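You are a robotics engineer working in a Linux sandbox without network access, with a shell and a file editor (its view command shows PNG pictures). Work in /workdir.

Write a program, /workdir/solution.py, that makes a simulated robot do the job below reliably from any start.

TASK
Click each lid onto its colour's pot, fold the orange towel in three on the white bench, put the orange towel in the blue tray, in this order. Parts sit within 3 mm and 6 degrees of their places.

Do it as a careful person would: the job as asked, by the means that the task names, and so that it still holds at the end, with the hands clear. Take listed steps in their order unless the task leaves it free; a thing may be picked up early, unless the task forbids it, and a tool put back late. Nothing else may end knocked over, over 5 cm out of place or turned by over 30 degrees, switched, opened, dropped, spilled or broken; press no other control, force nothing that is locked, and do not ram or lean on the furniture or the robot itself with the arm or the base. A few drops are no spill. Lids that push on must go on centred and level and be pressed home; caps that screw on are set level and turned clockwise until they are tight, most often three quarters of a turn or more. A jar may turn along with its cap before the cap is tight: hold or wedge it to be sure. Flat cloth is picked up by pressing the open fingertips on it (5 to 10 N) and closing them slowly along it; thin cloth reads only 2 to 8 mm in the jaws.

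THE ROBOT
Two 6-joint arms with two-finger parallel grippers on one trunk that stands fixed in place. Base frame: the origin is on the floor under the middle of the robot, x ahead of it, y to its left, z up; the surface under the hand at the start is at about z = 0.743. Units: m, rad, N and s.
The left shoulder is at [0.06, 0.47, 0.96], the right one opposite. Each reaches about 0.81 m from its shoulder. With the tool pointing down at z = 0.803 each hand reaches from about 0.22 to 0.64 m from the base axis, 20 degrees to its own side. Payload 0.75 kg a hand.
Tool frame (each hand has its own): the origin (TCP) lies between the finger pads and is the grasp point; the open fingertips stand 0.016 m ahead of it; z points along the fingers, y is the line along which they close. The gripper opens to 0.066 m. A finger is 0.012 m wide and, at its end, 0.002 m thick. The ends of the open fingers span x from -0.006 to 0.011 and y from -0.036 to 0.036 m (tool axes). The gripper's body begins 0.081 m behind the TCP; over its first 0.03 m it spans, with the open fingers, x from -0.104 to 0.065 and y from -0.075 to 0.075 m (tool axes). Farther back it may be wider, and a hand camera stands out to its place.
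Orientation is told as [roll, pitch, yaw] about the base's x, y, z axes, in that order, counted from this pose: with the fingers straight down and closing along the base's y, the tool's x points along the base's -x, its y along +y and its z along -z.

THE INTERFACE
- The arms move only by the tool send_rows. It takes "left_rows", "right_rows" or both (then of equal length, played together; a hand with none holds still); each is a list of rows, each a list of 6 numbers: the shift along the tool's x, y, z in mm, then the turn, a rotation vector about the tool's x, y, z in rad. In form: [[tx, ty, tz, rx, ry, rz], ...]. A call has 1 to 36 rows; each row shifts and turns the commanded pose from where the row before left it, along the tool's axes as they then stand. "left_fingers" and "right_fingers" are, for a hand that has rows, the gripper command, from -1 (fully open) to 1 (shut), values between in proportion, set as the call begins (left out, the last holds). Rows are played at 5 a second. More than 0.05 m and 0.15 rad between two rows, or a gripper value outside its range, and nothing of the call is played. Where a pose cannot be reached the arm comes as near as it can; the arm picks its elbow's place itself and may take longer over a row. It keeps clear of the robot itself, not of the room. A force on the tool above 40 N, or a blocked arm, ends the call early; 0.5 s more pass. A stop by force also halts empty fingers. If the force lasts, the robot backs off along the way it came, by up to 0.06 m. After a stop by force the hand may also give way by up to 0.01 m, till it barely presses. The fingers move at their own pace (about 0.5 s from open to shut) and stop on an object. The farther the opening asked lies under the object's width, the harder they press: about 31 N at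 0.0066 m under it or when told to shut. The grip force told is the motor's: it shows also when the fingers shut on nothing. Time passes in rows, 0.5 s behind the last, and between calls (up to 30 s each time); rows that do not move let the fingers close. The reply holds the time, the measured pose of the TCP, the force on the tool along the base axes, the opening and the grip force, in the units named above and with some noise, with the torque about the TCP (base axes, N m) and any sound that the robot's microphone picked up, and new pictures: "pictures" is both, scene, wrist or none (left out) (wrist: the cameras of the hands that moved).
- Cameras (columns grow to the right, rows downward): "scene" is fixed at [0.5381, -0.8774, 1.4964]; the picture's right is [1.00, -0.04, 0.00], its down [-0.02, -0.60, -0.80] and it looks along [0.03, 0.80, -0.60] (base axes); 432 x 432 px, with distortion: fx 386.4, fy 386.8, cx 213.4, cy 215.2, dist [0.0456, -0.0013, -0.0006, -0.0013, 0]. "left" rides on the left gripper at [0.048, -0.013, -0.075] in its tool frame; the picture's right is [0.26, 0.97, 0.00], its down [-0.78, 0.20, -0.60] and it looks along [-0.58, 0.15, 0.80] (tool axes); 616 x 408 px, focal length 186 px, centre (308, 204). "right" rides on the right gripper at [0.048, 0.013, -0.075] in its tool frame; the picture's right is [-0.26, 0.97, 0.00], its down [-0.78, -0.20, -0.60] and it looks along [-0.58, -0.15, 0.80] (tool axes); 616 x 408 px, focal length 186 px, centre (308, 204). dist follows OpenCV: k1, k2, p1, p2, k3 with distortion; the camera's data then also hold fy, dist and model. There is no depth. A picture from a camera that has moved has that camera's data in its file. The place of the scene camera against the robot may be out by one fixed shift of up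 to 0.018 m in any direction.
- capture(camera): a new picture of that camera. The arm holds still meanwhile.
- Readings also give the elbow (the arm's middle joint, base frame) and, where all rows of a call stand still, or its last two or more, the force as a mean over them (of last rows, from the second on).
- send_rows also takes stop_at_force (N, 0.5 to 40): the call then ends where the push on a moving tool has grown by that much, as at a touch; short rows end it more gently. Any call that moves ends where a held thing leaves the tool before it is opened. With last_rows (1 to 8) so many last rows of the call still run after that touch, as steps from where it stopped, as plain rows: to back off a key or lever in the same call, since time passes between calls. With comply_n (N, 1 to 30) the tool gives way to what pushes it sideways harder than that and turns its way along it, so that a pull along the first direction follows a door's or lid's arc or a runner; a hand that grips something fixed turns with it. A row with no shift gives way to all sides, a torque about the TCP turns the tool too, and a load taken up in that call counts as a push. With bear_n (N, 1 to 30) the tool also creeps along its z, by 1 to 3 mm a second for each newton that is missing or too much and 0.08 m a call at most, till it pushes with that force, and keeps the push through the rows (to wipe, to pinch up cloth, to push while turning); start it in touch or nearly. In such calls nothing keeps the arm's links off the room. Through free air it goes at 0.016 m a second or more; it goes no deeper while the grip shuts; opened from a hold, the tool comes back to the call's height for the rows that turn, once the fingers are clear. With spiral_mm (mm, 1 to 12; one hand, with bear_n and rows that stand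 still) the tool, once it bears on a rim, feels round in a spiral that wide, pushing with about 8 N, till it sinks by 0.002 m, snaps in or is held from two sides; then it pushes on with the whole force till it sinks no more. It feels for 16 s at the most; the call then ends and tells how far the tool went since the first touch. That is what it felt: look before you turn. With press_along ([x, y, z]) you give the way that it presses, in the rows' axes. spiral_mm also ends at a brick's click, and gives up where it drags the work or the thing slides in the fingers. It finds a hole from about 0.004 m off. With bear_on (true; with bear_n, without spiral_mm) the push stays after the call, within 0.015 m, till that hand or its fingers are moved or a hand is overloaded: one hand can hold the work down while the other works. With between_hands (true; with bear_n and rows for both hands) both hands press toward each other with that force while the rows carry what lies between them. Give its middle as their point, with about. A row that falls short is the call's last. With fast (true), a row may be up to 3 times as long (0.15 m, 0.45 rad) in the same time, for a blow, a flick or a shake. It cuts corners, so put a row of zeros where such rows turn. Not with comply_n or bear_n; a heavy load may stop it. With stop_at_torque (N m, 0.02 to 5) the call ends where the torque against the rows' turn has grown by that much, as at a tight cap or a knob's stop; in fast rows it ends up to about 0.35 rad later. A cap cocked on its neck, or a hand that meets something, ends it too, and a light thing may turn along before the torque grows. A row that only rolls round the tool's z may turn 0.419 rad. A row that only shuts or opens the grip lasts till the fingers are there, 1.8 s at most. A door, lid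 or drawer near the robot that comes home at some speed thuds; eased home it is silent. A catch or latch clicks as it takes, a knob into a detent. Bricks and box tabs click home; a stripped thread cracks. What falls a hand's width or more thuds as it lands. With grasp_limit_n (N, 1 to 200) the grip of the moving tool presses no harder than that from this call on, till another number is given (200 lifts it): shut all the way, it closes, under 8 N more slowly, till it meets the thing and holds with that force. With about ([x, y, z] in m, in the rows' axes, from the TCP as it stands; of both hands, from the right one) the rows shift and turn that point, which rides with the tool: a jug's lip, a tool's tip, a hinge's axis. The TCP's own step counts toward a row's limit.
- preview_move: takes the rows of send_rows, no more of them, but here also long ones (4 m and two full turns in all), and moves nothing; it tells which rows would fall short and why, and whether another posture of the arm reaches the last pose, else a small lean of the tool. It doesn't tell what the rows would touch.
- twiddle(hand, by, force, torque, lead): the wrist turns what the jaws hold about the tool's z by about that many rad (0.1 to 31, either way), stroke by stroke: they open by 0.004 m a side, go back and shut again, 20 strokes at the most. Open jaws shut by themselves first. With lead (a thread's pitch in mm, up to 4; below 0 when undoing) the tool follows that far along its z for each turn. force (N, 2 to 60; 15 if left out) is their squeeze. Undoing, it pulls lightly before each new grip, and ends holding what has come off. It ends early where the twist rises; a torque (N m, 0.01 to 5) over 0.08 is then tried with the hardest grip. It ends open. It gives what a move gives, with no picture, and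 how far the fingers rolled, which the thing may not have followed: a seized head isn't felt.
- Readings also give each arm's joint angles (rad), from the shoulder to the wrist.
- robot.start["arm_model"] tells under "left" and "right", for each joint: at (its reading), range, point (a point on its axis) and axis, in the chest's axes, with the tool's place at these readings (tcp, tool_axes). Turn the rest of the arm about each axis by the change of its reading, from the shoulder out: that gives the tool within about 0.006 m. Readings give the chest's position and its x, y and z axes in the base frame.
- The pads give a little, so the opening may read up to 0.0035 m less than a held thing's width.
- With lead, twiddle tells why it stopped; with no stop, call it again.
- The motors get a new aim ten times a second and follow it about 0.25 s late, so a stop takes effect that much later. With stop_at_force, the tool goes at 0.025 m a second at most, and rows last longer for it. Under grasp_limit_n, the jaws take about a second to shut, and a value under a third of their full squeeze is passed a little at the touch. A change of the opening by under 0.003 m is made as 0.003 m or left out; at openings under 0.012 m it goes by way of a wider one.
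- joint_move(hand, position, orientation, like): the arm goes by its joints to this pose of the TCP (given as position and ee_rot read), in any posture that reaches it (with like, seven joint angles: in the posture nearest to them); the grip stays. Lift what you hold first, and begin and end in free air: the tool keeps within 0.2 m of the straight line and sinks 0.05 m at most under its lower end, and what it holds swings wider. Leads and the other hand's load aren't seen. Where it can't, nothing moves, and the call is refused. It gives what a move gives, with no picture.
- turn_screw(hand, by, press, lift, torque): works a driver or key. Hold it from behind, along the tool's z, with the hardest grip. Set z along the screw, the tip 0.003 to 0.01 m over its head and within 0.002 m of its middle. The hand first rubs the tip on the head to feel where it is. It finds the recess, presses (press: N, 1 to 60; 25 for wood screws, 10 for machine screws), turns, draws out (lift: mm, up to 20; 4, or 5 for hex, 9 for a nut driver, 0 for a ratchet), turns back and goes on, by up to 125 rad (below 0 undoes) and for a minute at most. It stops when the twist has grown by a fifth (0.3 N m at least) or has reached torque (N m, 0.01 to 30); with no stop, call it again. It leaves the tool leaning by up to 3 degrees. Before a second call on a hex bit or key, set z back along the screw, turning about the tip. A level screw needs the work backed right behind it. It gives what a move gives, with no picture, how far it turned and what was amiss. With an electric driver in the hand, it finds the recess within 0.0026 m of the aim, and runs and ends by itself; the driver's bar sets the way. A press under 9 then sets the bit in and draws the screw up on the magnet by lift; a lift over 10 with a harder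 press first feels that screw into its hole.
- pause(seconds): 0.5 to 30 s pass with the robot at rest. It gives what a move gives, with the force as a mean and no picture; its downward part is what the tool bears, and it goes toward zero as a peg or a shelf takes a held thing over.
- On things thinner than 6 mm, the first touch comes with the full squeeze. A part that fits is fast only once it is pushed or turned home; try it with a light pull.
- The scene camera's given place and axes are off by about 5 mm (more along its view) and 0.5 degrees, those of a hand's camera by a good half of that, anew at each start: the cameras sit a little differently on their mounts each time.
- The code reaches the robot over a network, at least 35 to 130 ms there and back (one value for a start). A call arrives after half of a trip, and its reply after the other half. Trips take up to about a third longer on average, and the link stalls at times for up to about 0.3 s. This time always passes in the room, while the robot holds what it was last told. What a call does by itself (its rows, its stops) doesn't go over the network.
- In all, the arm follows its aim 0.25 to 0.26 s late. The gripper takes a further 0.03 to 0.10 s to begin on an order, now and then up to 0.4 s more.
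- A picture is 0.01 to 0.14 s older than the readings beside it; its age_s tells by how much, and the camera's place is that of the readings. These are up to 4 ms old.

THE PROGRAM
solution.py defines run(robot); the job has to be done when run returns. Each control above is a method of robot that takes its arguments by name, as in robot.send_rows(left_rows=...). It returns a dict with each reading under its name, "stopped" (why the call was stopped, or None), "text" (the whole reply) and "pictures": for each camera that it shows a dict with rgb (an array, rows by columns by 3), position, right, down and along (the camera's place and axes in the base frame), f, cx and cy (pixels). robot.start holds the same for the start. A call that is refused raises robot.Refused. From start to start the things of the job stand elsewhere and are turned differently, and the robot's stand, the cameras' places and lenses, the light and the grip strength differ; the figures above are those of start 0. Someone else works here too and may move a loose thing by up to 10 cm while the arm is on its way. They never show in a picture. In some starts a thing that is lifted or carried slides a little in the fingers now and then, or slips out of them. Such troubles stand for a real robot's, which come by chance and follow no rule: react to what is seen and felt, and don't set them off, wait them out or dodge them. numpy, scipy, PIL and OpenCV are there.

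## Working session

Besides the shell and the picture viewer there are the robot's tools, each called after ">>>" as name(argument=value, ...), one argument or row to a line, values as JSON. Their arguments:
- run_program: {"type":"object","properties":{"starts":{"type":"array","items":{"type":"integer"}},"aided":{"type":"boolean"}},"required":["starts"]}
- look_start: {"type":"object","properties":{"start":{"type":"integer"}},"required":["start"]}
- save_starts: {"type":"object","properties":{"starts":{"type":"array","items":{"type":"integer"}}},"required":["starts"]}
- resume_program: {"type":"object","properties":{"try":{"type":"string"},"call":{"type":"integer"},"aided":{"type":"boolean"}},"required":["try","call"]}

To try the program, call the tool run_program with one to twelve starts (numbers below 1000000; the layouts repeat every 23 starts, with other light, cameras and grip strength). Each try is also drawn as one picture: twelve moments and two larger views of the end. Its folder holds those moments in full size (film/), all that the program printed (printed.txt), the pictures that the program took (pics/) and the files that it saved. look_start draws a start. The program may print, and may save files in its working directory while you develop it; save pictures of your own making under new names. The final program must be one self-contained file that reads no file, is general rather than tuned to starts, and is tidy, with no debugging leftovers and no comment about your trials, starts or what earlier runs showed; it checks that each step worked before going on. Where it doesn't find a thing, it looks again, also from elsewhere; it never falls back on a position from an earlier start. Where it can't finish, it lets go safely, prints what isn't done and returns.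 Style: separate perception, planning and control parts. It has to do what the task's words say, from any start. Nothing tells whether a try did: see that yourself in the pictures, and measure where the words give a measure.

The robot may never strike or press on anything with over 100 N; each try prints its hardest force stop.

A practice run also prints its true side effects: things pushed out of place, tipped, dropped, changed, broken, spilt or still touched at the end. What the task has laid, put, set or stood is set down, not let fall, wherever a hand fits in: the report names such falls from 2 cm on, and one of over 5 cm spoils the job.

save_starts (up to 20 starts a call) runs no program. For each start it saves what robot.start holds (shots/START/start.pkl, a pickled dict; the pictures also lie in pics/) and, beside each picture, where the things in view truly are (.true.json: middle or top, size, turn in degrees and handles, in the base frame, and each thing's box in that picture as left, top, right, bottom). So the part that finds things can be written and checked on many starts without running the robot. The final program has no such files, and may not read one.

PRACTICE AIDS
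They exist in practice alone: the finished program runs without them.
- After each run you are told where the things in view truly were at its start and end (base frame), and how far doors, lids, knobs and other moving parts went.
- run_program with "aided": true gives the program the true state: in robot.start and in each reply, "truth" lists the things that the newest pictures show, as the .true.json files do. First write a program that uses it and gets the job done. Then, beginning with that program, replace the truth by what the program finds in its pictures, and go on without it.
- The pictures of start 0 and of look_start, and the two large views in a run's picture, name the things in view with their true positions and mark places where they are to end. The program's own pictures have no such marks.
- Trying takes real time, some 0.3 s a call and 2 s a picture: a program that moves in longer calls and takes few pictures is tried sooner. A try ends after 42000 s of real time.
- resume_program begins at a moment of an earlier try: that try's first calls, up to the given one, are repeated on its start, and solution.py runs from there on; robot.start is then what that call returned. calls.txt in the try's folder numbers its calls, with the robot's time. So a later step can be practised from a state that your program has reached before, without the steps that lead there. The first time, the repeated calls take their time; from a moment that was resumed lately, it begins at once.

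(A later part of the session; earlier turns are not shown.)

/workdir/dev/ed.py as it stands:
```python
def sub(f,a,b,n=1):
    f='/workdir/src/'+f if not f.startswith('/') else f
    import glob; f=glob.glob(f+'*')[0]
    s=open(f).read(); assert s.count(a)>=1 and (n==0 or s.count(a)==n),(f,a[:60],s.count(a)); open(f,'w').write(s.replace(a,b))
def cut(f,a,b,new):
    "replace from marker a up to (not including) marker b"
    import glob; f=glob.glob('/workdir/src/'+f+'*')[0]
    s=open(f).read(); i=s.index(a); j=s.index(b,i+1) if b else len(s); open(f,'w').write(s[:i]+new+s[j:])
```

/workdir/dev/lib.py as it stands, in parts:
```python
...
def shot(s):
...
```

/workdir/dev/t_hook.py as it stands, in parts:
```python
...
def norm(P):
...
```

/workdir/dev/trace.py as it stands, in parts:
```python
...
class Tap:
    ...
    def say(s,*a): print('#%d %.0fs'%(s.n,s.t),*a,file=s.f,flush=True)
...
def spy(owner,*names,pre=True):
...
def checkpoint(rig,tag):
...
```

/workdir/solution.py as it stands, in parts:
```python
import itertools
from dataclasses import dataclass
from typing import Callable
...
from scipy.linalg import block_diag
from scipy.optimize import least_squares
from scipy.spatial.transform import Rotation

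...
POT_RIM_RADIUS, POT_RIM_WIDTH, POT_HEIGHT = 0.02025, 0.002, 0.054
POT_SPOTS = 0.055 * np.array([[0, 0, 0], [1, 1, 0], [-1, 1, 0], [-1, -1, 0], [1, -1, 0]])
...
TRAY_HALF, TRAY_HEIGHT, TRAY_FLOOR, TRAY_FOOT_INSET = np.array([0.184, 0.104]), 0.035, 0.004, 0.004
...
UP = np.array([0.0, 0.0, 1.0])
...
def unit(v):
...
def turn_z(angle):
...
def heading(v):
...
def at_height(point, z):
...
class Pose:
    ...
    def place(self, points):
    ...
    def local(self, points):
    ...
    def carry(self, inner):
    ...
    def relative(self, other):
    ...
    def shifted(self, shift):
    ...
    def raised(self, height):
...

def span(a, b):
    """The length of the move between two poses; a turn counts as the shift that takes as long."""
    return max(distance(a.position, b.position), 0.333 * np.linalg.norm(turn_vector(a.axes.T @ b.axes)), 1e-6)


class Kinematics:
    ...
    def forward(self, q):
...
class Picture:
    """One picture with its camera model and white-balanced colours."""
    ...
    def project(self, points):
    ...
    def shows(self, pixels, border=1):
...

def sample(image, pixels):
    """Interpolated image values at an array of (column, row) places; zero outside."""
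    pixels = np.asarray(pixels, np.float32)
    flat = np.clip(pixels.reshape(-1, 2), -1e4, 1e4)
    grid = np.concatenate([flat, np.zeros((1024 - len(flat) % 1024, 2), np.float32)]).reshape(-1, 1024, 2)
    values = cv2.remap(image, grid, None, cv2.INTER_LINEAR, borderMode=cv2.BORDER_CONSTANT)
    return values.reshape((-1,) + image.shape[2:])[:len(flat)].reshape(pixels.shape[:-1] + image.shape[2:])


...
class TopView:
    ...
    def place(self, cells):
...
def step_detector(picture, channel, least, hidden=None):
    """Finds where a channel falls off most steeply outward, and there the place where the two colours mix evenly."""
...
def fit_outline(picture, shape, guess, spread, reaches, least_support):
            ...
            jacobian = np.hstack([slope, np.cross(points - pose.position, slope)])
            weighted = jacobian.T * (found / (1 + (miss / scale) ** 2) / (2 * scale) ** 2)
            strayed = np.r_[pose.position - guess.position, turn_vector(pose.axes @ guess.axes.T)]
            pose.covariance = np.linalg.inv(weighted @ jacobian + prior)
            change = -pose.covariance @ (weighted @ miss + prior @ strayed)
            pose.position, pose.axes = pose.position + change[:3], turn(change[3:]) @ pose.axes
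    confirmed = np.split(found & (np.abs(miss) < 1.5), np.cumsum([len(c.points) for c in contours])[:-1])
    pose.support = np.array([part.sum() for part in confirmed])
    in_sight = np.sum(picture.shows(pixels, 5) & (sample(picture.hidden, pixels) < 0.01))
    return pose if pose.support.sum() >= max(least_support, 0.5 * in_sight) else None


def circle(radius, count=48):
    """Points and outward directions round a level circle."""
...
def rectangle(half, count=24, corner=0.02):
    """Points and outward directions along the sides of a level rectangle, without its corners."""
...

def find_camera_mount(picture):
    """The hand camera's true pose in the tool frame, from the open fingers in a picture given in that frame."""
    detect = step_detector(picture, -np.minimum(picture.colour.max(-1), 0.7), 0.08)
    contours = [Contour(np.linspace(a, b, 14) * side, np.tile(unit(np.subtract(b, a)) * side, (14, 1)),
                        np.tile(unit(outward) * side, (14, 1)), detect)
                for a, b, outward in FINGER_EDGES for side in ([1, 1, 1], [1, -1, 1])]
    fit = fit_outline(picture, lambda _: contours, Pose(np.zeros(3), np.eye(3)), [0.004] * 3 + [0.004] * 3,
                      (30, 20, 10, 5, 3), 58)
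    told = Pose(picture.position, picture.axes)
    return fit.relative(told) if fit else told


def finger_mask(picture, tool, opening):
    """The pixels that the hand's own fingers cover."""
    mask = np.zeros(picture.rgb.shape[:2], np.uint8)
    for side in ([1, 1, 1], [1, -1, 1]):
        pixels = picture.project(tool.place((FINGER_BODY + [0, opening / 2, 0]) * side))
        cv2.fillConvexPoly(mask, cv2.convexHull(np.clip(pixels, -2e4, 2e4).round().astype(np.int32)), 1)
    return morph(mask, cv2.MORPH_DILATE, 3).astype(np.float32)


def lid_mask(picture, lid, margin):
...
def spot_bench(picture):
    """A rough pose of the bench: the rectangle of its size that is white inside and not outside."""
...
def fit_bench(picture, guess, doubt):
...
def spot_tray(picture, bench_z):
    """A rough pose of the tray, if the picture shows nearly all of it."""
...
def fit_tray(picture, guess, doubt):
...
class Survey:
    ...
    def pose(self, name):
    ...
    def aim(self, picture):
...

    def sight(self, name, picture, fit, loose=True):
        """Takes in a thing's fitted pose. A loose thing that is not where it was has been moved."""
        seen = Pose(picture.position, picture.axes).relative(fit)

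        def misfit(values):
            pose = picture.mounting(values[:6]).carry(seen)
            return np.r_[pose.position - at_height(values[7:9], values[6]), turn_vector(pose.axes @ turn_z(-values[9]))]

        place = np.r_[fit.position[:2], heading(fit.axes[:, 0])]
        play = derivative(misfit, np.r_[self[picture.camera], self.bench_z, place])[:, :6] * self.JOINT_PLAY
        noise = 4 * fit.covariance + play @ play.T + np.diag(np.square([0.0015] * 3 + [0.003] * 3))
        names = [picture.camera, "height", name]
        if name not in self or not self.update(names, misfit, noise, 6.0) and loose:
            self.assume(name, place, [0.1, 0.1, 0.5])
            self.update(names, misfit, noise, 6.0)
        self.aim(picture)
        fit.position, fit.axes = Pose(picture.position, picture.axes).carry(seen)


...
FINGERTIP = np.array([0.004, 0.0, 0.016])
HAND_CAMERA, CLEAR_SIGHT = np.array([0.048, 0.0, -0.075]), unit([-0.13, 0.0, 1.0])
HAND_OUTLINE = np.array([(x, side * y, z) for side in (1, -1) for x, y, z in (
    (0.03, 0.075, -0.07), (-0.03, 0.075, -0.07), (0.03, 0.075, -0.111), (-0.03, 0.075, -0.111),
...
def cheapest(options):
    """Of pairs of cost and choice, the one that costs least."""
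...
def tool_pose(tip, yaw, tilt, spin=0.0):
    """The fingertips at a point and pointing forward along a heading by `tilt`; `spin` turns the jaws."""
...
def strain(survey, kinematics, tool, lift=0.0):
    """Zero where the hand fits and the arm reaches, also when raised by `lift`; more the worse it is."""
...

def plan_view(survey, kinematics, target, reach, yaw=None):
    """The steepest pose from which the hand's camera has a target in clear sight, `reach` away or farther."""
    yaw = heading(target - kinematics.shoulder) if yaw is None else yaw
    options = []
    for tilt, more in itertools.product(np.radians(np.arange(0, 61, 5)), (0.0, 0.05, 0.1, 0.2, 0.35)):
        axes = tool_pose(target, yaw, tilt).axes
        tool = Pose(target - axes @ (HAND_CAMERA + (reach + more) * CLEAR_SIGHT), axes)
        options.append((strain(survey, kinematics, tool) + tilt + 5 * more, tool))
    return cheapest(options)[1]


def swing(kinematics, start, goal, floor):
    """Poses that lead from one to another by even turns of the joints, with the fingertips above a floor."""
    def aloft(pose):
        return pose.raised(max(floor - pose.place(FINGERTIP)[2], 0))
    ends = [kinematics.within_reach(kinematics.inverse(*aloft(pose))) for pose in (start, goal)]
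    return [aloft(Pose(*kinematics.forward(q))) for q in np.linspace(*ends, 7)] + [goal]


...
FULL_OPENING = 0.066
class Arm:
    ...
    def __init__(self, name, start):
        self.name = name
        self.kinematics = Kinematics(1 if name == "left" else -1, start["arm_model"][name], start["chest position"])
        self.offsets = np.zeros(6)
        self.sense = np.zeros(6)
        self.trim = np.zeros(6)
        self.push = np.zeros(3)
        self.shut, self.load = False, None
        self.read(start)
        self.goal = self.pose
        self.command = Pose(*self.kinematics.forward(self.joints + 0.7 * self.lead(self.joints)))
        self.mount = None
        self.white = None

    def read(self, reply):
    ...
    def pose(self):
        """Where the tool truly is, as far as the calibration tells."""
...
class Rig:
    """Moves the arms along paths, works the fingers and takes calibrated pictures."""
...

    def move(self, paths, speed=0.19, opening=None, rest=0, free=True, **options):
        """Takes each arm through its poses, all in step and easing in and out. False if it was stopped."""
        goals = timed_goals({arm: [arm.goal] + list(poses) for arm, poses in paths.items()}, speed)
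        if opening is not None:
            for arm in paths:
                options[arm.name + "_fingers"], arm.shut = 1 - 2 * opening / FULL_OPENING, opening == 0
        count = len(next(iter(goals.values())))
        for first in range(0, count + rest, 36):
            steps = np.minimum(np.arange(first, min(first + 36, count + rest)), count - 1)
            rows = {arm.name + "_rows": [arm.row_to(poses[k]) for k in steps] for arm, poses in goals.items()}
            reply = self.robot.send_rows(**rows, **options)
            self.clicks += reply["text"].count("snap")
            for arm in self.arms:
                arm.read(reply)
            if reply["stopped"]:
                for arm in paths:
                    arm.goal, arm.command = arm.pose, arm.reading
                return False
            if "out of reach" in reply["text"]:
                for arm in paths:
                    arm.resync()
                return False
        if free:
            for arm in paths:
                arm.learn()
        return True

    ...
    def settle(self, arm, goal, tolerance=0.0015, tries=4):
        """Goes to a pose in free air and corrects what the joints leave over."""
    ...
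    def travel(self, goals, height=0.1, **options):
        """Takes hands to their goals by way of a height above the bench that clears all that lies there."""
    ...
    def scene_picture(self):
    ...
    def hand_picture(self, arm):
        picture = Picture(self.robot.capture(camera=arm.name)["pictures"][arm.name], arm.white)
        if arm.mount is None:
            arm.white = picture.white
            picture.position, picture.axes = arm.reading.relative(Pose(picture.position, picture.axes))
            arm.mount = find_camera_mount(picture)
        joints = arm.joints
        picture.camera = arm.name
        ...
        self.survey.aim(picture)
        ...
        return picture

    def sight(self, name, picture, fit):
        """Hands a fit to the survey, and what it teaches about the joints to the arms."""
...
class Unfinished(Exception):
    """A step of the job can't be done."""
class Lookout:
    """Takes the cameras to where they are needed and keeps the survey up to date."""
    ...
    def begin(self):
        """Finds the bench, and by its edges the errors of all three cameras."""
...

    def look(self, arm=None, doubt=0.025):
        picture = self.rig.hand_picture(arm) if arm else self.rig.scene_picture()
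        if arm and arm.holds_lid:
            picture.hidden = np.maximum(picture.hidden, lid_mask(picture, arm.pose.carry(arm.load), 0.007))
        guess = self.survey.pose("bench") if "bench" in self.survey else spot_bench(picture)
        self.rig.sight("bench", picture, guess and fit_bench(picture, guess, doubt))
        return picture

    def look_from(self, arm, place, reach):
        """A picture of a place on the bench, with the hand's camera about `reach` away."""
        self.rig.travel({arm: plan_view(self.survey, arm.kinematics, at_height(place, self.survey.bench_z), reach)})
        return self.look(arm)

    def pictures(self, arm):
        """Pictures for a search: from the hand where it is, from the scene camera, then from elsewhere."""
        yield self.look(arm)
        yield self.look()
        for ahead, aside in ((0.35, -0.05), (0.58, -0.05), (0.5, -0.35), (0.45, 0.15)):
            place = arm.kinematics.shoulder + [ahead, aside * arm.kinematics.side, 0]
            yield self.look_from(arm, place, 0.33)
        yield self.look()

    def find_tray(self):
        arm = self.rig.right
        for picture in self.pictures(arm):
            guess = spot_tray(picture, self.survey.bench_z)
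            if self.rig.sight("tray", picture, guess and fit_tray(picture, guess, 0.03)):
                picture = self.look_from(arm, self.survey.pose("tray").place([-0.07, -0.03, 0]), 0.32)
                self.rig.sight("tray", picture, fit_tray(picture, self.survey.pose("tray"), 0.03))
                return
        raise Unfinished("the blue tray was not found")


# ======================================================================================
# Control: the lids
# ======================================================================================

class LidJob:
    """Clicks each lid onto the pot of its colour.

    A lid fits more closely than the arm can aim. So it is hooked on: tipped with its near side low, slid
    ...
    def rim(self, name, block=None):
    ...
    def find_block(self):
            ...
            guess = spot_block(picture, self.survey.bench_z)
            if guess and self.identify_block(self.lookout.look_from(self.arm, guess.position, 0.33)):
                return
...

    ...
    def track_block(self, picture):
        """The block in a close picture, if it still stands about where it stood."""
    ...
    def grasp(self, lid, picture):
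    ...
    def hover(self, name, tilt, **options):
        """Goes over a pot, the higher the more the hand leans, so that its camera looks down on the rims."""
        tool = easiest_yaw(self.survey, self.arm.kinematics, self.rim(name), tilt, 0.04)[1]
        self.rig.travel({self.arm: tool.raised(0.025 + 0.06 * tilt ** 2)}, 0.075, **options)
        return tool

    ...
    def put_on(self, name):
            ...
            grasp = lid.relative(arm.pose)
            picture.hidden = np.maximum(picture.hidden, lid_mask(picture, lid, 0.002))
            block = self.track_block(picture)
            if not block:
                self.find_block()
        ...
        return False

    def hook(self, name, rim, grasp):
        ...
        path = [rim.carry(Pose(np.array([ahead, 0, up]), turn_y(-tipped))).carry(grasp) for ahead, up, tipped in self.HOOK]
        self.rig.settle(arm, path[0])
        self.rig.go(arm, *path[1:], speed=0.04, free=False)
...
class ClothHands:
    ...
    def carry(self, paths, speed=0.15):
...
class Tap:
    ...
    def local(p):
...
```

```bash
cd /workdir/dev && cat > t.py <<'E'
from ed import *
sub('00_','import itertools\n','import copy\nimport itertools\n')
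sub('00_','from scipy.optimize import least_squares\n','')
sub('20_','''

def sample(image''','''
    def sees(self, points):
        pixels = self.project(points)
        return self.shows(pixels, 5) & (sample(self.hidden, pixels) < 0.01)

    def hiding(self, mask):
        """The same picture with more of it counted as hidden."""
        other = copy.copy(self)
        other.hidden = np.maximum(self.hidden, mask)
        return other


def sample(image''')
sub('30_','''    in_sight = np.sum(picture.shows(pixels, 5) & (sample(picture.hidden, pixels) < 0.01))
    return pose if pose.support.sum() >= max(least_support, 0.5 * in_sight) else None''','''    return pose if pose.support.sum() >= max(least_support, 0.5 * picture.sees(points).sum()) else None''')
cut('55_','def plan_view','def swing','''def plan_view(survey, kinematics, lens, points):
    """A near and steep pose that has all the points in sight; `lens` is the hand's picture in the tool frame."""
    target = points.mean(0)
    outward = heading(target - kinematics.shoulder)
    options = []
    for tilt, off in itertools.product(np.radians(np.arange(0, 57, 8)), np.radians(np.arange(-45, 46, 15))):
        axes = tool_pose(target, outward + off, tilt).axes
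        reach, ahead = (grid.ravel() for grid in np.meshgrid(np.arange(0.24, 0.65, 0.04), np.arange(0, 0.45, 0.07)))
        sights = unit(np.column_stack([-ahead, 0 * ahead, 1 + 0 * ahead]))
        places = target - (lens.position + reach[:, None] * sights) @ axes.T
        costs = 20 * np.mean(~lens.sees((points - places[:, None]) @ axes), 1) + 4 * reach + tilt ** 2 + 0.1 * abs(off)
        options += [(cost, Pose(place, axes)) for cost, place in zip(costs, places)]
    best = (np.inf, None)
    for cost, tool in sorted(options, key=lambda option: option[0]):
        if cost < best[0]:
            best = cheapest([best, (cost + strain(survey, kinematics, tool), tool)])
    return best[1]


''')
sub('55_','''HAND_CAMERA, CLEAR_SIGHT = np.array([0.048, 0.0, -0.075]), unit([-0.13, 0.0, 1.0])
''','')
sub('60_','''        self.mount = None
        self.white = None
''','''        self.lens = None
''')
cut('60_','''        picture = Picture(self.robot.capture(camera=arm.name)''','''    def sight''','''        data = self.robot.capture(camera=arm.name)["pictures"][arm.name]
        if arm.lens is None:
            arm.lens = mounted_picture(Picture(data), arm.reading, arm.opening)
        picture, joints = Picture(data, arm.lens.white), arm.joints
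        picture.camera = arm.name
        picture.mounting = lambda offsets: Pose(*arm.kinematics.forward(joints + offsets)).carry(arm.lens)
        self.survey.aim(picture)
        return picture.hiding(finger_mask(picture, arm.pose, arm.opening))

''')
cut('40_','def find_camera_mount','''    detect = step_detector(picture, -np.minimum(picture.colour.max''','''def mounted_picture(picture, tool, opening):
    """A hand's picture given in the tool frame, with the camera's true place found from the open fingers."""
    picture.position, picture.axes = tool.relative(picture)
''')
cut('40_','''    told = Pose(picture.position, picture.axes)
    return fit.relative''','def finger_mask','''    if fit:
        picture.position, picture.axes = fit.relative(picture)
    return picture.hiding(finger_mask(picture, ORIGIN, opening))


''')
sub('40_','''contours, Pose(np.zeros(3), np.eye(3)), [0.004] * 3 + [0.004] * 3,
                      (30, 20, 10, 5, 3), 58)''','''contours, ORIGIN, [0.004] * 6, (30, 20, 10, 5, 3), 58)''')
sub('10_','''def span(a, b)''','''ORIGIN = Pose(np.zeros(3), np.eye(3))


def span(a, b)''')
cut('65_','''    def look(self''',None,'''    def look(self, arm=None, doubt=0.025):
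        picture = self.rig.hand_picture(arm) if arm else self.rig.scene_picture()
        if arm and arm.holds_lid:
            picture = picture.hiding(lid_mask(picture, arm.pose.carry(arm.load), 0.004))
        guess = self.survey.pose("bench") if "bench" in self.survey else spot_bench(picture)
        self.rig.sight("bench", picture, guess and fit_bench(picture, guess, doubt))
        return picture

    def look_at(self, arm, points):
        """Takes a hand to where its camera sees all the points, and looks."""
        lens = arm.lens.hiding(lid_mask(arm.lens, arm.load, 0.004)) if arm.holds_lid else arm.lens
        self.rig.travel({arm: plan_view(self.survey, arm.kinematics, lens, points)},
                        opening=None if arm.holds_lid else FULL_OPENING)
        return self.look(arm)

    def look_around(self, arm, place, radius):
        return self.look_at(arm, at_height(place, self.survey.bench_z) + circle(radius, 24)[0])

    def pictures(self, arm):
        """Pictures for a search: from the cameras where they are, then from elsewhere with one hand."""
        for camera in (arm, None, self.rig.other(arm)):
            yield self.look(camera)
        for ahead, aside in ((0.3, -0.3), (0.33, 0.05), (0.6, 0.0), (0.58, -0.3), (0.4, 0.25)):
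            yield self.look_around(arm, arm.kinematics.shoulder + [ahead, aside * arm.kinematics.side, 0], 0.15)
        yield self.look()

    def find_tray(self):
        for picture in self.pictures(self.rig.right):
            if self.sight_tray(picture) and self.sight_tray(self.look_into_tray()):
                return
        raise Unfinished("the blue tray was not found")

    def look_into_tray(self):
        return self.look_at(self.rig.right, self.survey.pose("tray").place(rectangle(TRAY_HALF + 0.02, 6, 0)[0]))

    def sight_tray(self, picture):
        guess = spot_tray(picture, self.survey.bench_z)
        return self.rig.sight("tray", picture, guess and fit_tray(picture, guess, 0.03))


''')
sub('60_','''    def move(self, paths''','''    def other(self, arm):
        return self.right if arm is self.left else self.left

    def move(self, paths''')
sub('70_','self.lookout.look_from(self.arm, guess.position, 0.33)','self.lookout.look_around(self.arm, guess.position, 0.11)')
sub('70_','''            picture.hidden = np.maximum(picture.hidden, lid_mask(picture, lid, 0.002))
            block = self.track_block(picture)
''','''            block = self.track_block(picture.hiding(lid_mask(picture, lid, 0.002)))
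''')
sub('70_','''        """Goes over a pot, the higher the more the hand leans, so that its camera looks down on the rims."""''','''        """Goes to where the camera sees a pot's mouth clear of the fingers; gives the pose for working on it."""''')
sub('70_','tool.raised(0.025 + 0.06 * tilt ** 2)','tool.shifted(tool.axes @ [-0.042, 0, -0.05])')
sub('70_','''        self.rig.settle(arm, path[0])''','''        self.rig.go(arm, path[0].raised(0.012))
        self.rig.settle(arm, path[0])''')
E
python3 t.py; cat > exp6.py <<'E'
spy(LidJob,'hook','put_back','find_block','cap','press')
_go=Rig.go;_hook=LidJob.hook
def hook(s,name,rim,grasp):
    def tell(tag):
        a=s.arm;lid=a.pose.carry(grasp.relative(ORIGIN));F=a.force@rim.axes;TAP.capture(camera='left');b=TAP.T('paint pot block');l=TAP.T(name+' pot lid')
        if not(b and l):return
        R=Pose(np.array(b['centre'])-UP*.027,turn_z(np.radians(b['yaw']))).place(POT_SPOTS+UP*POT_HEIGHT);r=R[np.argmin(np.linalg.norm(R-rim.position,axis=1))]
        TAP.say('  ',tag,'est',(rim.local(lid.position)*1000).round(1),'true',((np.array(l['centre'])-UP*.008-r)@rim.axes*1000).round(),'tilt',l['tilt'],'F',F.round(),'pot',(r@rim.axes*1000).round()[:2],'T%d'%np.degrees(np.arccos(-a.pose.axes[2,2])))
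    def go(r,arm,*p,**k):
        if k.get('speed'):tell('before')
        o=_go(r,arm,*p,**k)
        if k.get('speed'):tell('after')
        return o
    Rig.go=go
    try:return _hook(s,name,rim,grasp)
    finally:Rig.go=_go
LidJob.hook=hook
def run(robot):
    robot=Tap(robot); rig=Rig(robot); lo=Lookout(rig); lo.begin(); lo.find_tray(); j=LidJob(lo)
    try: j.run()
    except Unfinished as e: print(e)
    L,R=rig.arms;S=rig.survey;robot.capture(camera='scene');c=robot.T('orange towel')['centre']
    park={a:tool_pose(at_height(a.kinematics.shoulder+[.28,0,0],S.bench_z+.2),0,0) for a in rig.arms}
    rig.travel(park);lo.look();lo.look_around(L,c,.17);rig.travel(park);lo.look_around(R,c,.17);robot.say('SEE heap');rig.travel(park);checkpoint(rig,'lids')
E
cat > t.py <<'E'
from lib import *
import time
class Rb:
    def __init__(s,d): s.start=d
    def capture(s,camera): return s.start
d,T=shot(3);rig=Rig(Rb(d));lo=Lookout(rig);lo.begin();S=rig.survey
for a,pts in ((rig.left,[.45,0,.75]+rectangle([.23,.18],6,0)[0]),(rig.right,[.45,0,.75]+rectangle([.23,.18],6,0)[0]),(rig.left,[.5,0,.75]+circle(.17,24)[0]),(rig.left,[.64,.38,.75]+circle(.11,24)[0]),(rig.right,[.45,-.31,.75]+rectangle(TRAY_HALF+.02,6,0)[0])):
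    t=time.time();p=plan_view(S,a.kinematics,a.lens,pts);print(round(time.time()-t,2),p.place(a.lens.position)-pts.mean(0),p.axes[:,2],a.lens.sees(p.local(pts)).mean(),strain(S,a.kinematics,p))
E
python3 t.py; cd .. && cat src/*.py dev/trace.py dev/exp6.py > solution.py
```

```text
0.02 [-0.356  0.132  0.126] [ 0.777 -0.288 -0.559] 1.0 0
0.01 [-0.356 -0.132  0.126] [ 0.777  0.288 -0.559] 1.0 0
0.02 [-0.208  0.223  0.317] [ 0.362 -0.387 -0.848] 1.0 0
0.01 [-0.148  0.023  0.283] [ 0.272 -0.042 -0.961] 1.0 0
0.01 [-0.252 -0.104  0.443] [ 0.255  0.105 -0.961] 1.0 0
```

```bash
cd /workdir/dev && cat > t2.py <<'E'
from ed import *
cut('55_','''        places = target - (lens.position''','''    best = (np.inf, None)''','''        eyes = target - reach[:, None] * sights @ axes.T
        places = eyes - axes @ lens.position
        coarseness = np.sum((points - eyes[:, None]) ** 2, -1).max(1) / (eyes - target)[:, 2]
        costs = 20 * np.mean(~lens.sees((points - places[:, None]) @ axes), 1) + 3 * coarseness + 0.1 * abs(off)
        options += [(cost, Pose(place, axes)) for cost, place in zip(costs, places)]
''')
sub('55_','np.arange(0, 57, 8)), np.radians(np.arange(-45, 46, 15))','np.arange(0, 57, 4)), np.radians(np.arange(-60, 61, 15))')
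E
python3 t2.py; python3 t.py; cd .. && cat src/*.py dev/trace.py dev/exp6.py > solution.py
```

```text
0.05 [-0.224  0.083  0.462] [ 0.131 -0.048 -0.99 ] 0.9583333333333334 0
0.05 [-0.315 -0.117  0.545] [ 0.258  0.096 -0.961] 1.0 0
0.06 [-0.166  0.177  0.46 ] [ 0.188 -0.201 -0.961] 1.0 0
0.05 [-0.097  0.015  0.346] [ 0.069 -0.011 -0.998] 1.0 0
0.04 [-0.014 -0.106  0.509] [ 0.  0. -1.] 1.0 0
```

>>> run_program(
  starts=[4,5,7,8,10,12,15,22],
  aided=true,
)

```text
start 4: the program crashed; ended at 261 s after 198 calls; force stops 0; side effects: none; picture: runs/014_start4/film.png
truly, at the start (base frame, m): paint pot block middle [0.74, 0.383, 0.768], turned 101.0 degrees; purple pot lid middle [0.364, 0.132, 0.749], turned 177.0 degrees; green pot lid middle [0.468, 0.438, 0.749], turned -175.0 degrees; yellow pot lid middle [0.578, 0.199, 0.749], turned -101.0 degrees; red pot lid middle [0.462, 0.213, 0.749], turned -174.0 degrees; blue pot lid middle [0.475, 0.345, 0.749], turned -57.0 degrees; orange towel middle [0.525, -0.005, 0.761], its own corners [[0.447, 0.044, 0.742], [0.526, 0.08, 0.77], [0.601, 0.005, 0.742], [0.458, -0.093, 0.753]], 25% lying open; white bench top [0.595, 0.03, 0.741], turned -94.0 degrees; blue tray top [0.451, -0.331, 0.745], turned -94.0 degrees; blue tray middle [0.451, -0.331, 0.759], turned -94.0 degrees
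truly, at the end (base frame, m): paint pot block middle [0.741, 0.383, 0.768], turned 101.0 degrees; purple pot lid middle [0.697, 0.319, 0.79], turned -148.0 degrees; green pot lid middle [0.677, 0.427, 0.79], turned -175.0 degrees; yellow pot lid middle [0.801, 0.341, 0.798], turned -70.0 degrees; red pot lid middle [0.785, 0.447, 0.79], turned -129.0 degrees; blue pot lid middle [0.741, 0.383, 0.79], turned -20.0 degrees; orange towel middle [0.525, -0.005, 0.761], its own corners [[0.447, 0.044, 0.742], [0.526, 0.08, 0.77], [0.601, 0.005, 0.742], [0.458, -0.093, 0.753]], 25% lying open; white bench top [0.595, 0.03, 0.741], turned -94.0 degrees; blue tray top [0.451, -0.331, 0.745], turned -94.0 degrees; blue tray middle [0.451, -0.331, 0.759], turned -94.0 degrees
these lids are not clicked on: yellow
Traceback (most recent call last):
  File "solution.py", line 1489, in run
    rig.travel(park);lo.look();lo.look_around(L,c,.17);rig.travel(park);lo.look_around(R,c,.17);robot.say('SEE heap');rig.travel(park);checkpoint(rig,'lids')
                                                                                                                                       ~~~~~~~~~~^^^^^^^^^^^^
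  File "solution.py", line 1461, in checkpoint
    pickle.dump(st,open('state%d.pkl'%TAP.n,'wb'));TAP.say('CHECKPOINT',tag)
    ~~~~~~~~~~~^^^^^^^^^^^^^^^^^^^^^^^^^^^^^^^^^^^
_pickle.PicklingError: Can't pickle <class '<run_path>.Picture'>: import of module '<run_path>' failed

start 5: the program crashed; ended at 561 s after 458 calls; force stops 2, the hardest at 46 N; side effects: none; picture: runs/014_start5/film.png
truly, at the start (base frame, m): paint pot block middle [0.616, 0.425, 0.771], turned 161.0 degrees; purple pot lid middle [0.556, 0.174, 0.752], turned 98.0 degrees; green pot lid middle [0.42, 0.333, 0.752], turned 150.0 degrees; yellow pot lid middle [0.309, 0.142, 0.752], turned -116.0 degrees; red pot lid middle [0.433, 0.142, 0.752], turned 125.0 degrees; blue pot lid middle [0.399, 0.439, 0.752], turned 117.0 degrees; orange towel middle [0.412, -0.048, 0.763], its own corners [[0.332, 0.0, 0.745], [0.48, 0.038, 0.745], [0.513, -0.063, 0.745], [0.364, -0.192, 0.745]], 28% lying open; white bench top [0.57, 0.001, 0.744], turned -97.0 degrees; blue tray top [0.407, -0.352, 0.748], turned -97.0 degrees; blue tray middle [0.407, -0.352, 0.761], turned -97.0 degrees
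truly, at the end (base frame, m): paint pot block middle [0.615, 0.426, 0.771], turned 161.0 degrees; purple pot lid middle [0.37, 0.471, 0.752], turned 128.0 degrees; green pot lid middle [0.545, 0.392, 0.793], turned 162.0 degrees; yellow pot lid middle [0.301, 0.141, 0.752], turned -115.0 degrees; red pot lid middle [0.581, 0.496, 0.793], turned 173.0 degrees; blue pot lid middle [0.615, 0.426, 0.793], turned 101.0 degrees; orange towel middle [0.412, -0.048, 0.763], its own corners [[0.332, 0.0, 0.745], [0.48, 0.038, 0.745], [0.513, -0.063, 0.745], [0.364, -0.192, 0.745]], 28% lying open; white bench top [0.57, 0.001, 0.744], turned -97.0 degrees; blue tray top [0.407, -0.352, 0.748], turned -97.0 degrees; blue tray middle [0.407, -0.352, 0.761], turned -97.0 degrees
these lids are not clicked on: yellow, purple
Traceback (most recent call last):
  File "solution.py", line 1489, in run
    rig.travel(park);lo.look();lo.look_around(L,c,.17);rig.travel(park);lo.look_around(R,c,.17);robot.say('SEE heap');rig.travel(park);checkpoint(rig,'lids')
                                                                                                                                       ~~~~~~~~~~^^^^^^^^^^^^
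  File "solution.py", line 1461, in checkpoint
    pickle.dump(st,open('state%d.pkl'%TAP.n,'wb'));TAP.say('CHECKPOINT',tag)
    ~~~~~~~~~~~^^^^^^^^^^^^^^^^^^^^^^^^^^^^^^^^^^^
_pickle.PicklingError: Can't pickle <class '<run_path>.Picture'>: import of module '<run_path>' failed

start 7: the program crashed; ended at 789 s after 694 calls; force stops 0; side effects: none; picture: runs/014_start7/film.png
truly, at the start (base frame, m): paint pot block middle [0.717, 0.225, 0.768], turned -129.0 degrees; purple pot lid middle [0.37, 0.071, 0.749], turned 36.0 degrees; green pot lid middle [0.422, 0.55, 0.749], turned 118.0 degrees; yellow pot lid middle [0.544, 0.142, 0.749], turned -178.0 degrees; red pot lid middle [0.529, 0.332, 0.749], turned -169.0 degrees; blue pot lid middle [0.433, 0.431, 0.749], turned -3.0 degrees; orange towel middle [0.559, -0.036, 0.762], its own corners [[0.465, 0.012, 0.747], [0.552, 0.046, 0.769], [0.608, 0.004, 0.742], [0.517, -0.165, 0.742]], 24% lying open; blue tray top [0.441, -0.34, 0.745], turned -97.0 degrees; blue tray middle [0.441, -0.34, 0.758], turned -97.0 degrees
truly, at the end (base frame, m): paint pot block middle [0.738, 0.175, 0.768], turned -129.0 degrees; purple pot lid middle [0.745, 0.346, 0.765], turned 100.0 degrees; green pot lid middle [0.536, 0.319, 0.749], turned -96.0 degrees; yellow pot lid middle [0.601, 0.206, 0.749], turned -65.0 degrees; red pot lid middle [0.661, 0.168, 0.79], turned -176.0 degrees; blue pot lid middle [0.769, 0.124, 0.786], turned -12.0 degrees; orange towel middle [0.559, -0.036, 0.762], its own corners [[0.465, 0.012, 0.747], [0.552, 0.046, 0.769], [0.608, 0.004, 0.742], [0.517, -0.165, 0.742]], 24% lying open; white bench top [0.605, 0.012, 0.741], turned -97.0 degrees; blue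 tray top [0.441, -0.34, 0.745], turned -97.0 degrees; blue tray middle [0.441, -0.34, 0.758], turned -97.0 degrees
these lids are not clicked on: yellow, green, blue, purple
Traceback (most recent call last):
  File "solution.py", line 1489, in run
    rig.travel(park);lo.look();lo.look_around(L,c,.17);rig.travel(park);lo.look_around(R,c,.17);robot.say('SEE heap');rig.travel(park);checkpoint(rig,'lids')
                                                                                                                                       ~~~~~~~~~~^^^^^^^^^^^^
  File "solution.py", line 1461, in checkpoint
    pickle.dump(st,open('state%d.pkl'%TAP.n,'wb'));TAP.say('CHECKPOINT',tag)
    ~~~~~~~~~~~^^^^^^^^^^^^^^^^^^^^^^^^^^^^^^^^^^^
_pickle.PicklingError: Can't pickle <class '<run_path>.Picture'>: import of module '<run_path>' failed

start 8: the program crashed; ended at 198 s after 148 calls; force stops 0; side effects: none; picture: runs/014_start8/film.png
truly, at the start (base frame, m): paint pot block middle [0.637, 0.267, 0.76], turned -135.0 degrees; purple pot lid middle [0.498, 0.462, 0.741], turned -156.0 degrees; green pot lid middle [0.395, 0.451, 0.741], turned 72.0 degrees; yellow pot lid middle [0.407, 0.343, 0.741], turned -32.0 degrees; red pot lid middle [0.416, 0.175, 0.741], turned 88.0 degrees; blue pot lid middle [0.3, 0.323, 0.741], turned -46.0 degrees; orange towel middle [0.523, 0.07, 0.753], its own corners [[0.44, 0.087, 0.734], [0.505, 0.152, 0.759], [0.621, 0.097, 0.734], [0.505, -0.061, 0.735]], 25% lying open; white bench top [0.578, 0.048, 0.733], turned -92.0 degrees; blue tray top [0.447, -0.318, 0.737], turned -92.0 degrees; blue tray middle [0.447, -0.318, 0.75], turned -92.0 degrees
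truly, at the end (base frame, m): paint pot block middle [0.632, 0.269, 0.76], turned -135.0 degrees; purple pot lid middle [0.71, 0.269, 0.782], turned -141.0 degrees; green pot lid middle [0.632, 0.191, 0.782], turned 77.0 degrees; yellow pot lid middle [0.632, 0.347, 0.782], turned -27.0 degrees; red pot lid middle [0.554, 0.269, 0.782], turned 106.0 degrees; blue pot lid middle [0.632, 0.269, 0.782], turned -38.0 degrees; orange towel middle [0.523, 0.07, 0.753], its own corners [[0.44, 0.087, 0.734], [0.505, 0.152, 0.759], [0.621, 0.097, 0.734], [0.505, -0.061, 0.735]], 25% lying open; white bench top [0.578, 0.048, 0.733], turned -92.0 degrees; blue tray top [0.447, -0.318, 0.737], turned -92.0 degrees; blue tray middle [0.447, -0.318, 0.75], turned -92.0 degrees
Traceback (most recent call last):
  File "solution.py", line 1489, in run
    rig.travel(park);lo.look();lo.look_around(L,c,.17);rig.travel(park);lo.look_around(R,c,.17);robot.say('SEE heap');rig.travel(park);checkpoint(rig,'lids')
                                                                                                                                       ~~~~~~~~~~^^^^^^^^^^^^
  File "solution.py", line 1461, in checkpoint
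    pickle.dump(st,open('state%d.pkl'%TAP.n,'wb'));TAP.say('CHECKPOINT',tag)
    ~~~~~~~~~~~^^^^^^^^^^^^^^^^^^^^^^^^^^^^^^^^^^^
_pickle.PicklingError: Can't pickle <class '<run_path>.Picture'>: import of module '<run_path>' failed

start 10: the program crashed; ended at 288 s after 230 calls; force stops 1, the hardest at 40 N; side effects: none; picture: runs/014_start10/film.png
truly, at the start (base frame, m): paint pot block middle [0.61, 0.273, 0.767], turned -174.0 degrees; purple pot lid middle [0.315, 0.451, 0.748], turned 136.0 degrees; green pot lid middle [0.437, 0.494, 0.748], turned -144.0 degrees; yellow pot lid middle [0.318, 0.134, 0.748], turned -15.0 degrees; red pot lid middle [0.41, 0.238, 0.748], turned 157.0 degrees; blue pot lid middle [0.291, 0.295, 0.748], turned 137.0 degrees; orange towel middle [0.462, -0.019, 0.76], its own corners [[0.37, -0.014, 0.741], [0.481, 0.078, 0.741], [0.536, 0.016, 0.741], [0.443, -0.166, 0.743]], 28% lying open; white bench top [0.571, 0.039, 0.74], turned -92.0 degrees; blue tray top [0.435, -0.326, 0.744], turned -92.0 degrees; blue tray middle [0.435, -0.326, 0.758], turned -92.0 degrees
truly, at the end (base frame, m): paint pot block middle [0.593, 0.278, 0.767], turned -178.0 degrees; purple pot lid middle [0.586, 0.241, 0.785], turned 3.0 degrees; green pot lid middle [0.54, 0.222, 0.789], turned -172.0 degrees; yellow pot lid middle [0.647, 0.335, 0.789], turned 2.0 degrees; red pot lid middle [0.537, 0.332, 0.789], turned 170.0 degrees; blue pot lid middle [0.593, 0.278, 0.789], turned 156.0 degrees; orange towel middle [0.462, -0.019, 0.76], its own corners [[0.37, -0.014, 0.741], [0.481, 0.078, 0.741], [0.536, 0.016, 0.741], [0.443, -0.166, 0.743]], 28% lying open; white bench top [0.571, 0.039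, 0.74], turned -92.0 degrees; blue tray top [0.435, -0.326, 0.744], turned -92.0 degrees; blue tray middle [0.435, -0.326, 0.758], turned -92.0 degrees
these lids are not clicked on: purple
Traceback (most recent call last):
  File "solution.py", line 1489, in run
    rig.travel(park);lo.look();lo.look_around(L,c,.17);rig.travel(park);lo.look_around(R,c,.17);robot.say('SEE heap');rig.travel(park);checkpoint(rig,'lids')
                                                                                                                                       ~~~~~~~~~~^^^^^^^^^^^^
  File "solution.py", line 1461, in checkpoint
    pickle.dump(st,open('state%d.pkl'%TAP.n,'wb'));TAP.say('CHECKPOINT',tag)
    ~~~~~~~~~~~^^^^^^^^^^^^^^^^^^^^^^^^^^^^^^^^^^^
_pickle.PicklingError: Can't pickle <class '<run_path>.Picture'>: import of module '<run_path>' failed

start 12: the program crashed; ended at 184 s after 146 calls; force stops 0; side effects: none; picture: runs/014_start12/film.png
truly, at the start (base frame, m): paint pot block middle [0.594, 0.399, 0.775], turned 12.0 degrees; purple pot lid middle [0.427, 0.217, 0.756], turned 35.0 degrees; green pot lid middle [0.416, 0.434, 0.756], turned 65.0 degrees; yellow pot lid middle [0.4, 0.015, 0.756], turned 119.0 degrees; red pot lid middle [0.633, 0.181, 0.756], turned 166.0 degrees; blue pot lid middle [0.428, 0.342, 0.756], turned 90.0 degrees; orange towel middle [0.593, -0.079, 0.769], its own corners [[0.531, -0.017, 0.749], [0.617, 0.007, 0.776], [0.669, -0.109, 0.749], [0.535, -0.177, 0.772]], 23% lying open; white bench top [0.663, -0.021, 0.748], turned -95.0 degrees; blue tray top [0.513, -0.38, 0.752], turned -95.0 degrees; blue tray middle [0.513, -0.38, 0.765], turned -95.0 degrees
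truly, at the end (base frame, m): paint pot block middle [0.594, 0.398, 0.775], turned 13.0 degrees; purple pot lid middle [0.528, 0.439, 0.797], turned 69.0 degrees; green pot lid middle [0.635, 0.464, 0.797], turned 74.0 degrees; yellow pot lid middle [0.553, 0.332, 0.797], turned 157.0 degrees; red pot lid middle [0.66, 0.357, 0.797], turned -174.0 degrees; blue pot lid middle [0.594, 0.398, 0.797], turned 97.0 degrees; orange towel middle [0.593, -0.079, 0.769], its own corners [[0.531, -0.017, 0.749], [0.617, 0.007, 0.776], [0.669, -0.109, 0.749], [0.535, -0.177, 0.772]], 23% lying open; white bench top [0.663, -0.021, 0.748], turned -95.0 degrees; blue tray top [0.513, -0.38, 0.752], turned -95.0 degrees; blue tray middle [0.513, -0.38, 0.765], turned -95.0 degrees
Traceback (most recent call last):
  File "solution.py", line 1489, in run
    rig.travel(park);lo.look();lo.look_around(L,c,.17);rig.travel(park);lo.look_around(R,c,.17);robot.say('SEE heap');rig.travel(park);checkpoint(rig,'lids')
                                                                                                                                       ~~~~~~~~~~^^^^^^^^^^^^
  File "solution.py", line 1461, in checkpoint
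    pickle.dump(st,open('state%d.pkl'%TAP.n,'wb'));TAP.say('CHECKPOINT',tag)
    ~~~~~~~~~~~^^^^^^^^^^^^^^^^^^^^^^^^^^^^^^^^^^^
_pickle.PicklingError: Can't pickle <class '<run_path>.Picture'>: import of module '<run_path>' failed

start 15: the program crashed; ended at 343 s after 260 calls; force stops 0; side effects: none; picture: runs/014_start15/film.png
truly, at the start (base frame, m): paint pot block middle [0.657, 0.445, 0.762], turned -88.0 degrees; purple pot lid middle [0.557, 0.283, 0.743], turned 43.0 degrees; green pot lid middle [0.521, 0.55, 0.743], turned -170.0 degrees; yellow pot lid middle [0.612, 0.194, 0.743], turned -163.0 degrees; red pot lid middle [0.412, 0.204, 0.743], turned 180.0 degrees; blue pot lid middle [0.369, 0.639, 0.743], turned -126.0 degrees; orange towel middle [0.471, 0.035, 0.754], its own corners [[0.375, 0.087, 0.748], [0.536, 0.104, 0.735], [0.551, 0.035, 0.735], [0.406, -0.088, 0.737]], 28% lying open; white bench top [0.592, 0.067, 0.735], turned -96.0 degrees; blue tray top [0.437, -0.29, 0.739], turned -96.0 degrees; blue tray middle [0.437, -0.29, 0.752], turned -96.0 degrees
truly, at the end (base frame, m): paint pot block middle [0.641, 0.453, 0.762], turned -75.0 degrees; purple pot lid middle [0.679, 0.52, 0.784], turned 57.0 degrees; green pot lid middle [0.708, 0.414, 0.784], turned 174.0 degrees; yellow pot lid middle [0.573, 0.491, 0.784], turned -116.0 degrees; red pot lid middle [0.602, 0.385, 0.784], turned -145.0 degrees; blue pot lid middle [0.641, 0.453, 0.784], turned -168.0 degrees; orange towel middle [0.471, 0.035, 0.754], its own corners [[0.375, 0.087, 0.748], [0.536, 0.104, 0.735], [0.551, 0.035, 0.735], [0.406, -0.088, 0.737]], 28% lying open; white bench top [0.592, 0.067, 0.735], turned -96.0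 degrees; blue tray top [0.437, -0.29, 0.739], turned -96.0 degrees; blue tray middle [0.437, -0.29, 0.752], turned -96.0 degrees
Traceback (most recent call last):
  File "solution.py", line 1489, in run
    rig.travel(park);lo.look();lo.look_around(L,c,.17);rig.travel(park);lo.look_around(R,c,.17);robot.say('SEE heap');rig.travel(park);checkpoint(rig,'lids')
                                                                                                                                       ~~~~~~~~~~^^^^^^^^^^^^
  File "solution.py", line 1461, in checkpoint
    pickle.dump(st,open('state%d.pkl'%TAP.n,'wb'));TAP.say('CHECKPOINT',tag)
    ~~~~~~~~~~~^^^^^^^^^^^^^^^^^^^^^^^^^^^^^^^^^^^
_pickle.PicklingError: Can't pickle <class '<run_path>.Picture'>: import of module '<run_path>' failed

start 22: the program crashed; ended at 395 s after 386 calls; force stops 1, the hardest at 40 N; side effects: none; picture: runs/014_start22/film.png
truly, at the start (base frame, m): paint pot block middle [0.526, 0.763, 0.775], turned 160.0 degrees; purple pot lid middle [0.262, 0.604, 0.756], turned -96.0 degrees; green pot lid middle [0.304, 0.9, 0.756], turned 125.0 degrees; yellow pot lid middle [0.334, 0.625, 0.756], turned -86.0 degrees; red pot lid middle [0.533, 0.561, 0.756], turned 170.0 degrees; blue pot lid middle [0.327, 0.807, 0.756], turned -20.0 degrees; orange towel middle [0.497, 0.308, 0.768], its own corners [[0.411, 0.38, 0.749], [0.558, 0.379, 0.749], [0.567, 0.301, 0.749], [0.437, 0.186, 0.749]], 26% lying open; white bench top [0.547, 0.371, 0.748], turned -88.0 degrees; blue tray top [0.44, -0.002, 0.752], turned -88.0 degrees; blue tray middle [0.44, -0.002, 0.766], turned -88.0 degrees
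truly, at the end (base frame, m): paint pot block middle [0.558, 0.779, 0.775], turned 163.0 degrees; purple pot lid middle [0.322, 0.537, 0.756], turned -98.0 degrees; green pot lid middle [0.49, 0.742, 0.797], turned 104.0 degrees; yellow pot lid middle [0.627, 0.816, 0.798], turned -77.0 degrees; red pot lid middle [0.522, 0.847, 0.797], turned -148.0 degrees; blue pot lid middle [0.327, 0.807, 0.756], turned -20.0 degrees; orange towel middle [0.497, 0.308, 0.768], its own corners [[0.411, 0.38, 0.749], [0.558, 0.379, 0.749], [0.567, 0.301, 0.749], [0.437, 0.186, 0.749]], 26% lying open; white bench top [0.547, 0.371, 0.748], turned -88.0 degrees; blue tray top [0.44, -0.002, 0.752], turned -88.0 degrees; blue tray middle [0.44, -0.002, 0.766], turned -88.0 degrees
these lids are not clicked on: yellow, blue, purple
Traceback (most recent call last):
  File "solution.py", line 1489, in run
    rig.travel(park);lo.look();lo.look_around(L,c,.17);rig.travel(park);lo.look_around(R,c,.17);robot.say('SEE heap');rig.travel(park);checkpoint(rig,'lids')
                                                                                                                                       ~~~~~~~~~~^^^^^^^^^^^^
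  File "solution.py", line 1461, in checkpoint
    pickle.dump(st,open('state%d.pkl'%TAP.n,'wb'));TAP.say('CHECKPOINT',tag)
    ~~~~~~~~~~~^^^^^^^^^^^^^^^^^^^^^^^^^^^^^^^^^^^
_pickle.PicklingError: Can't pickle <class '<run_path>.Picture'>: import of module '<run_path>' failed
```

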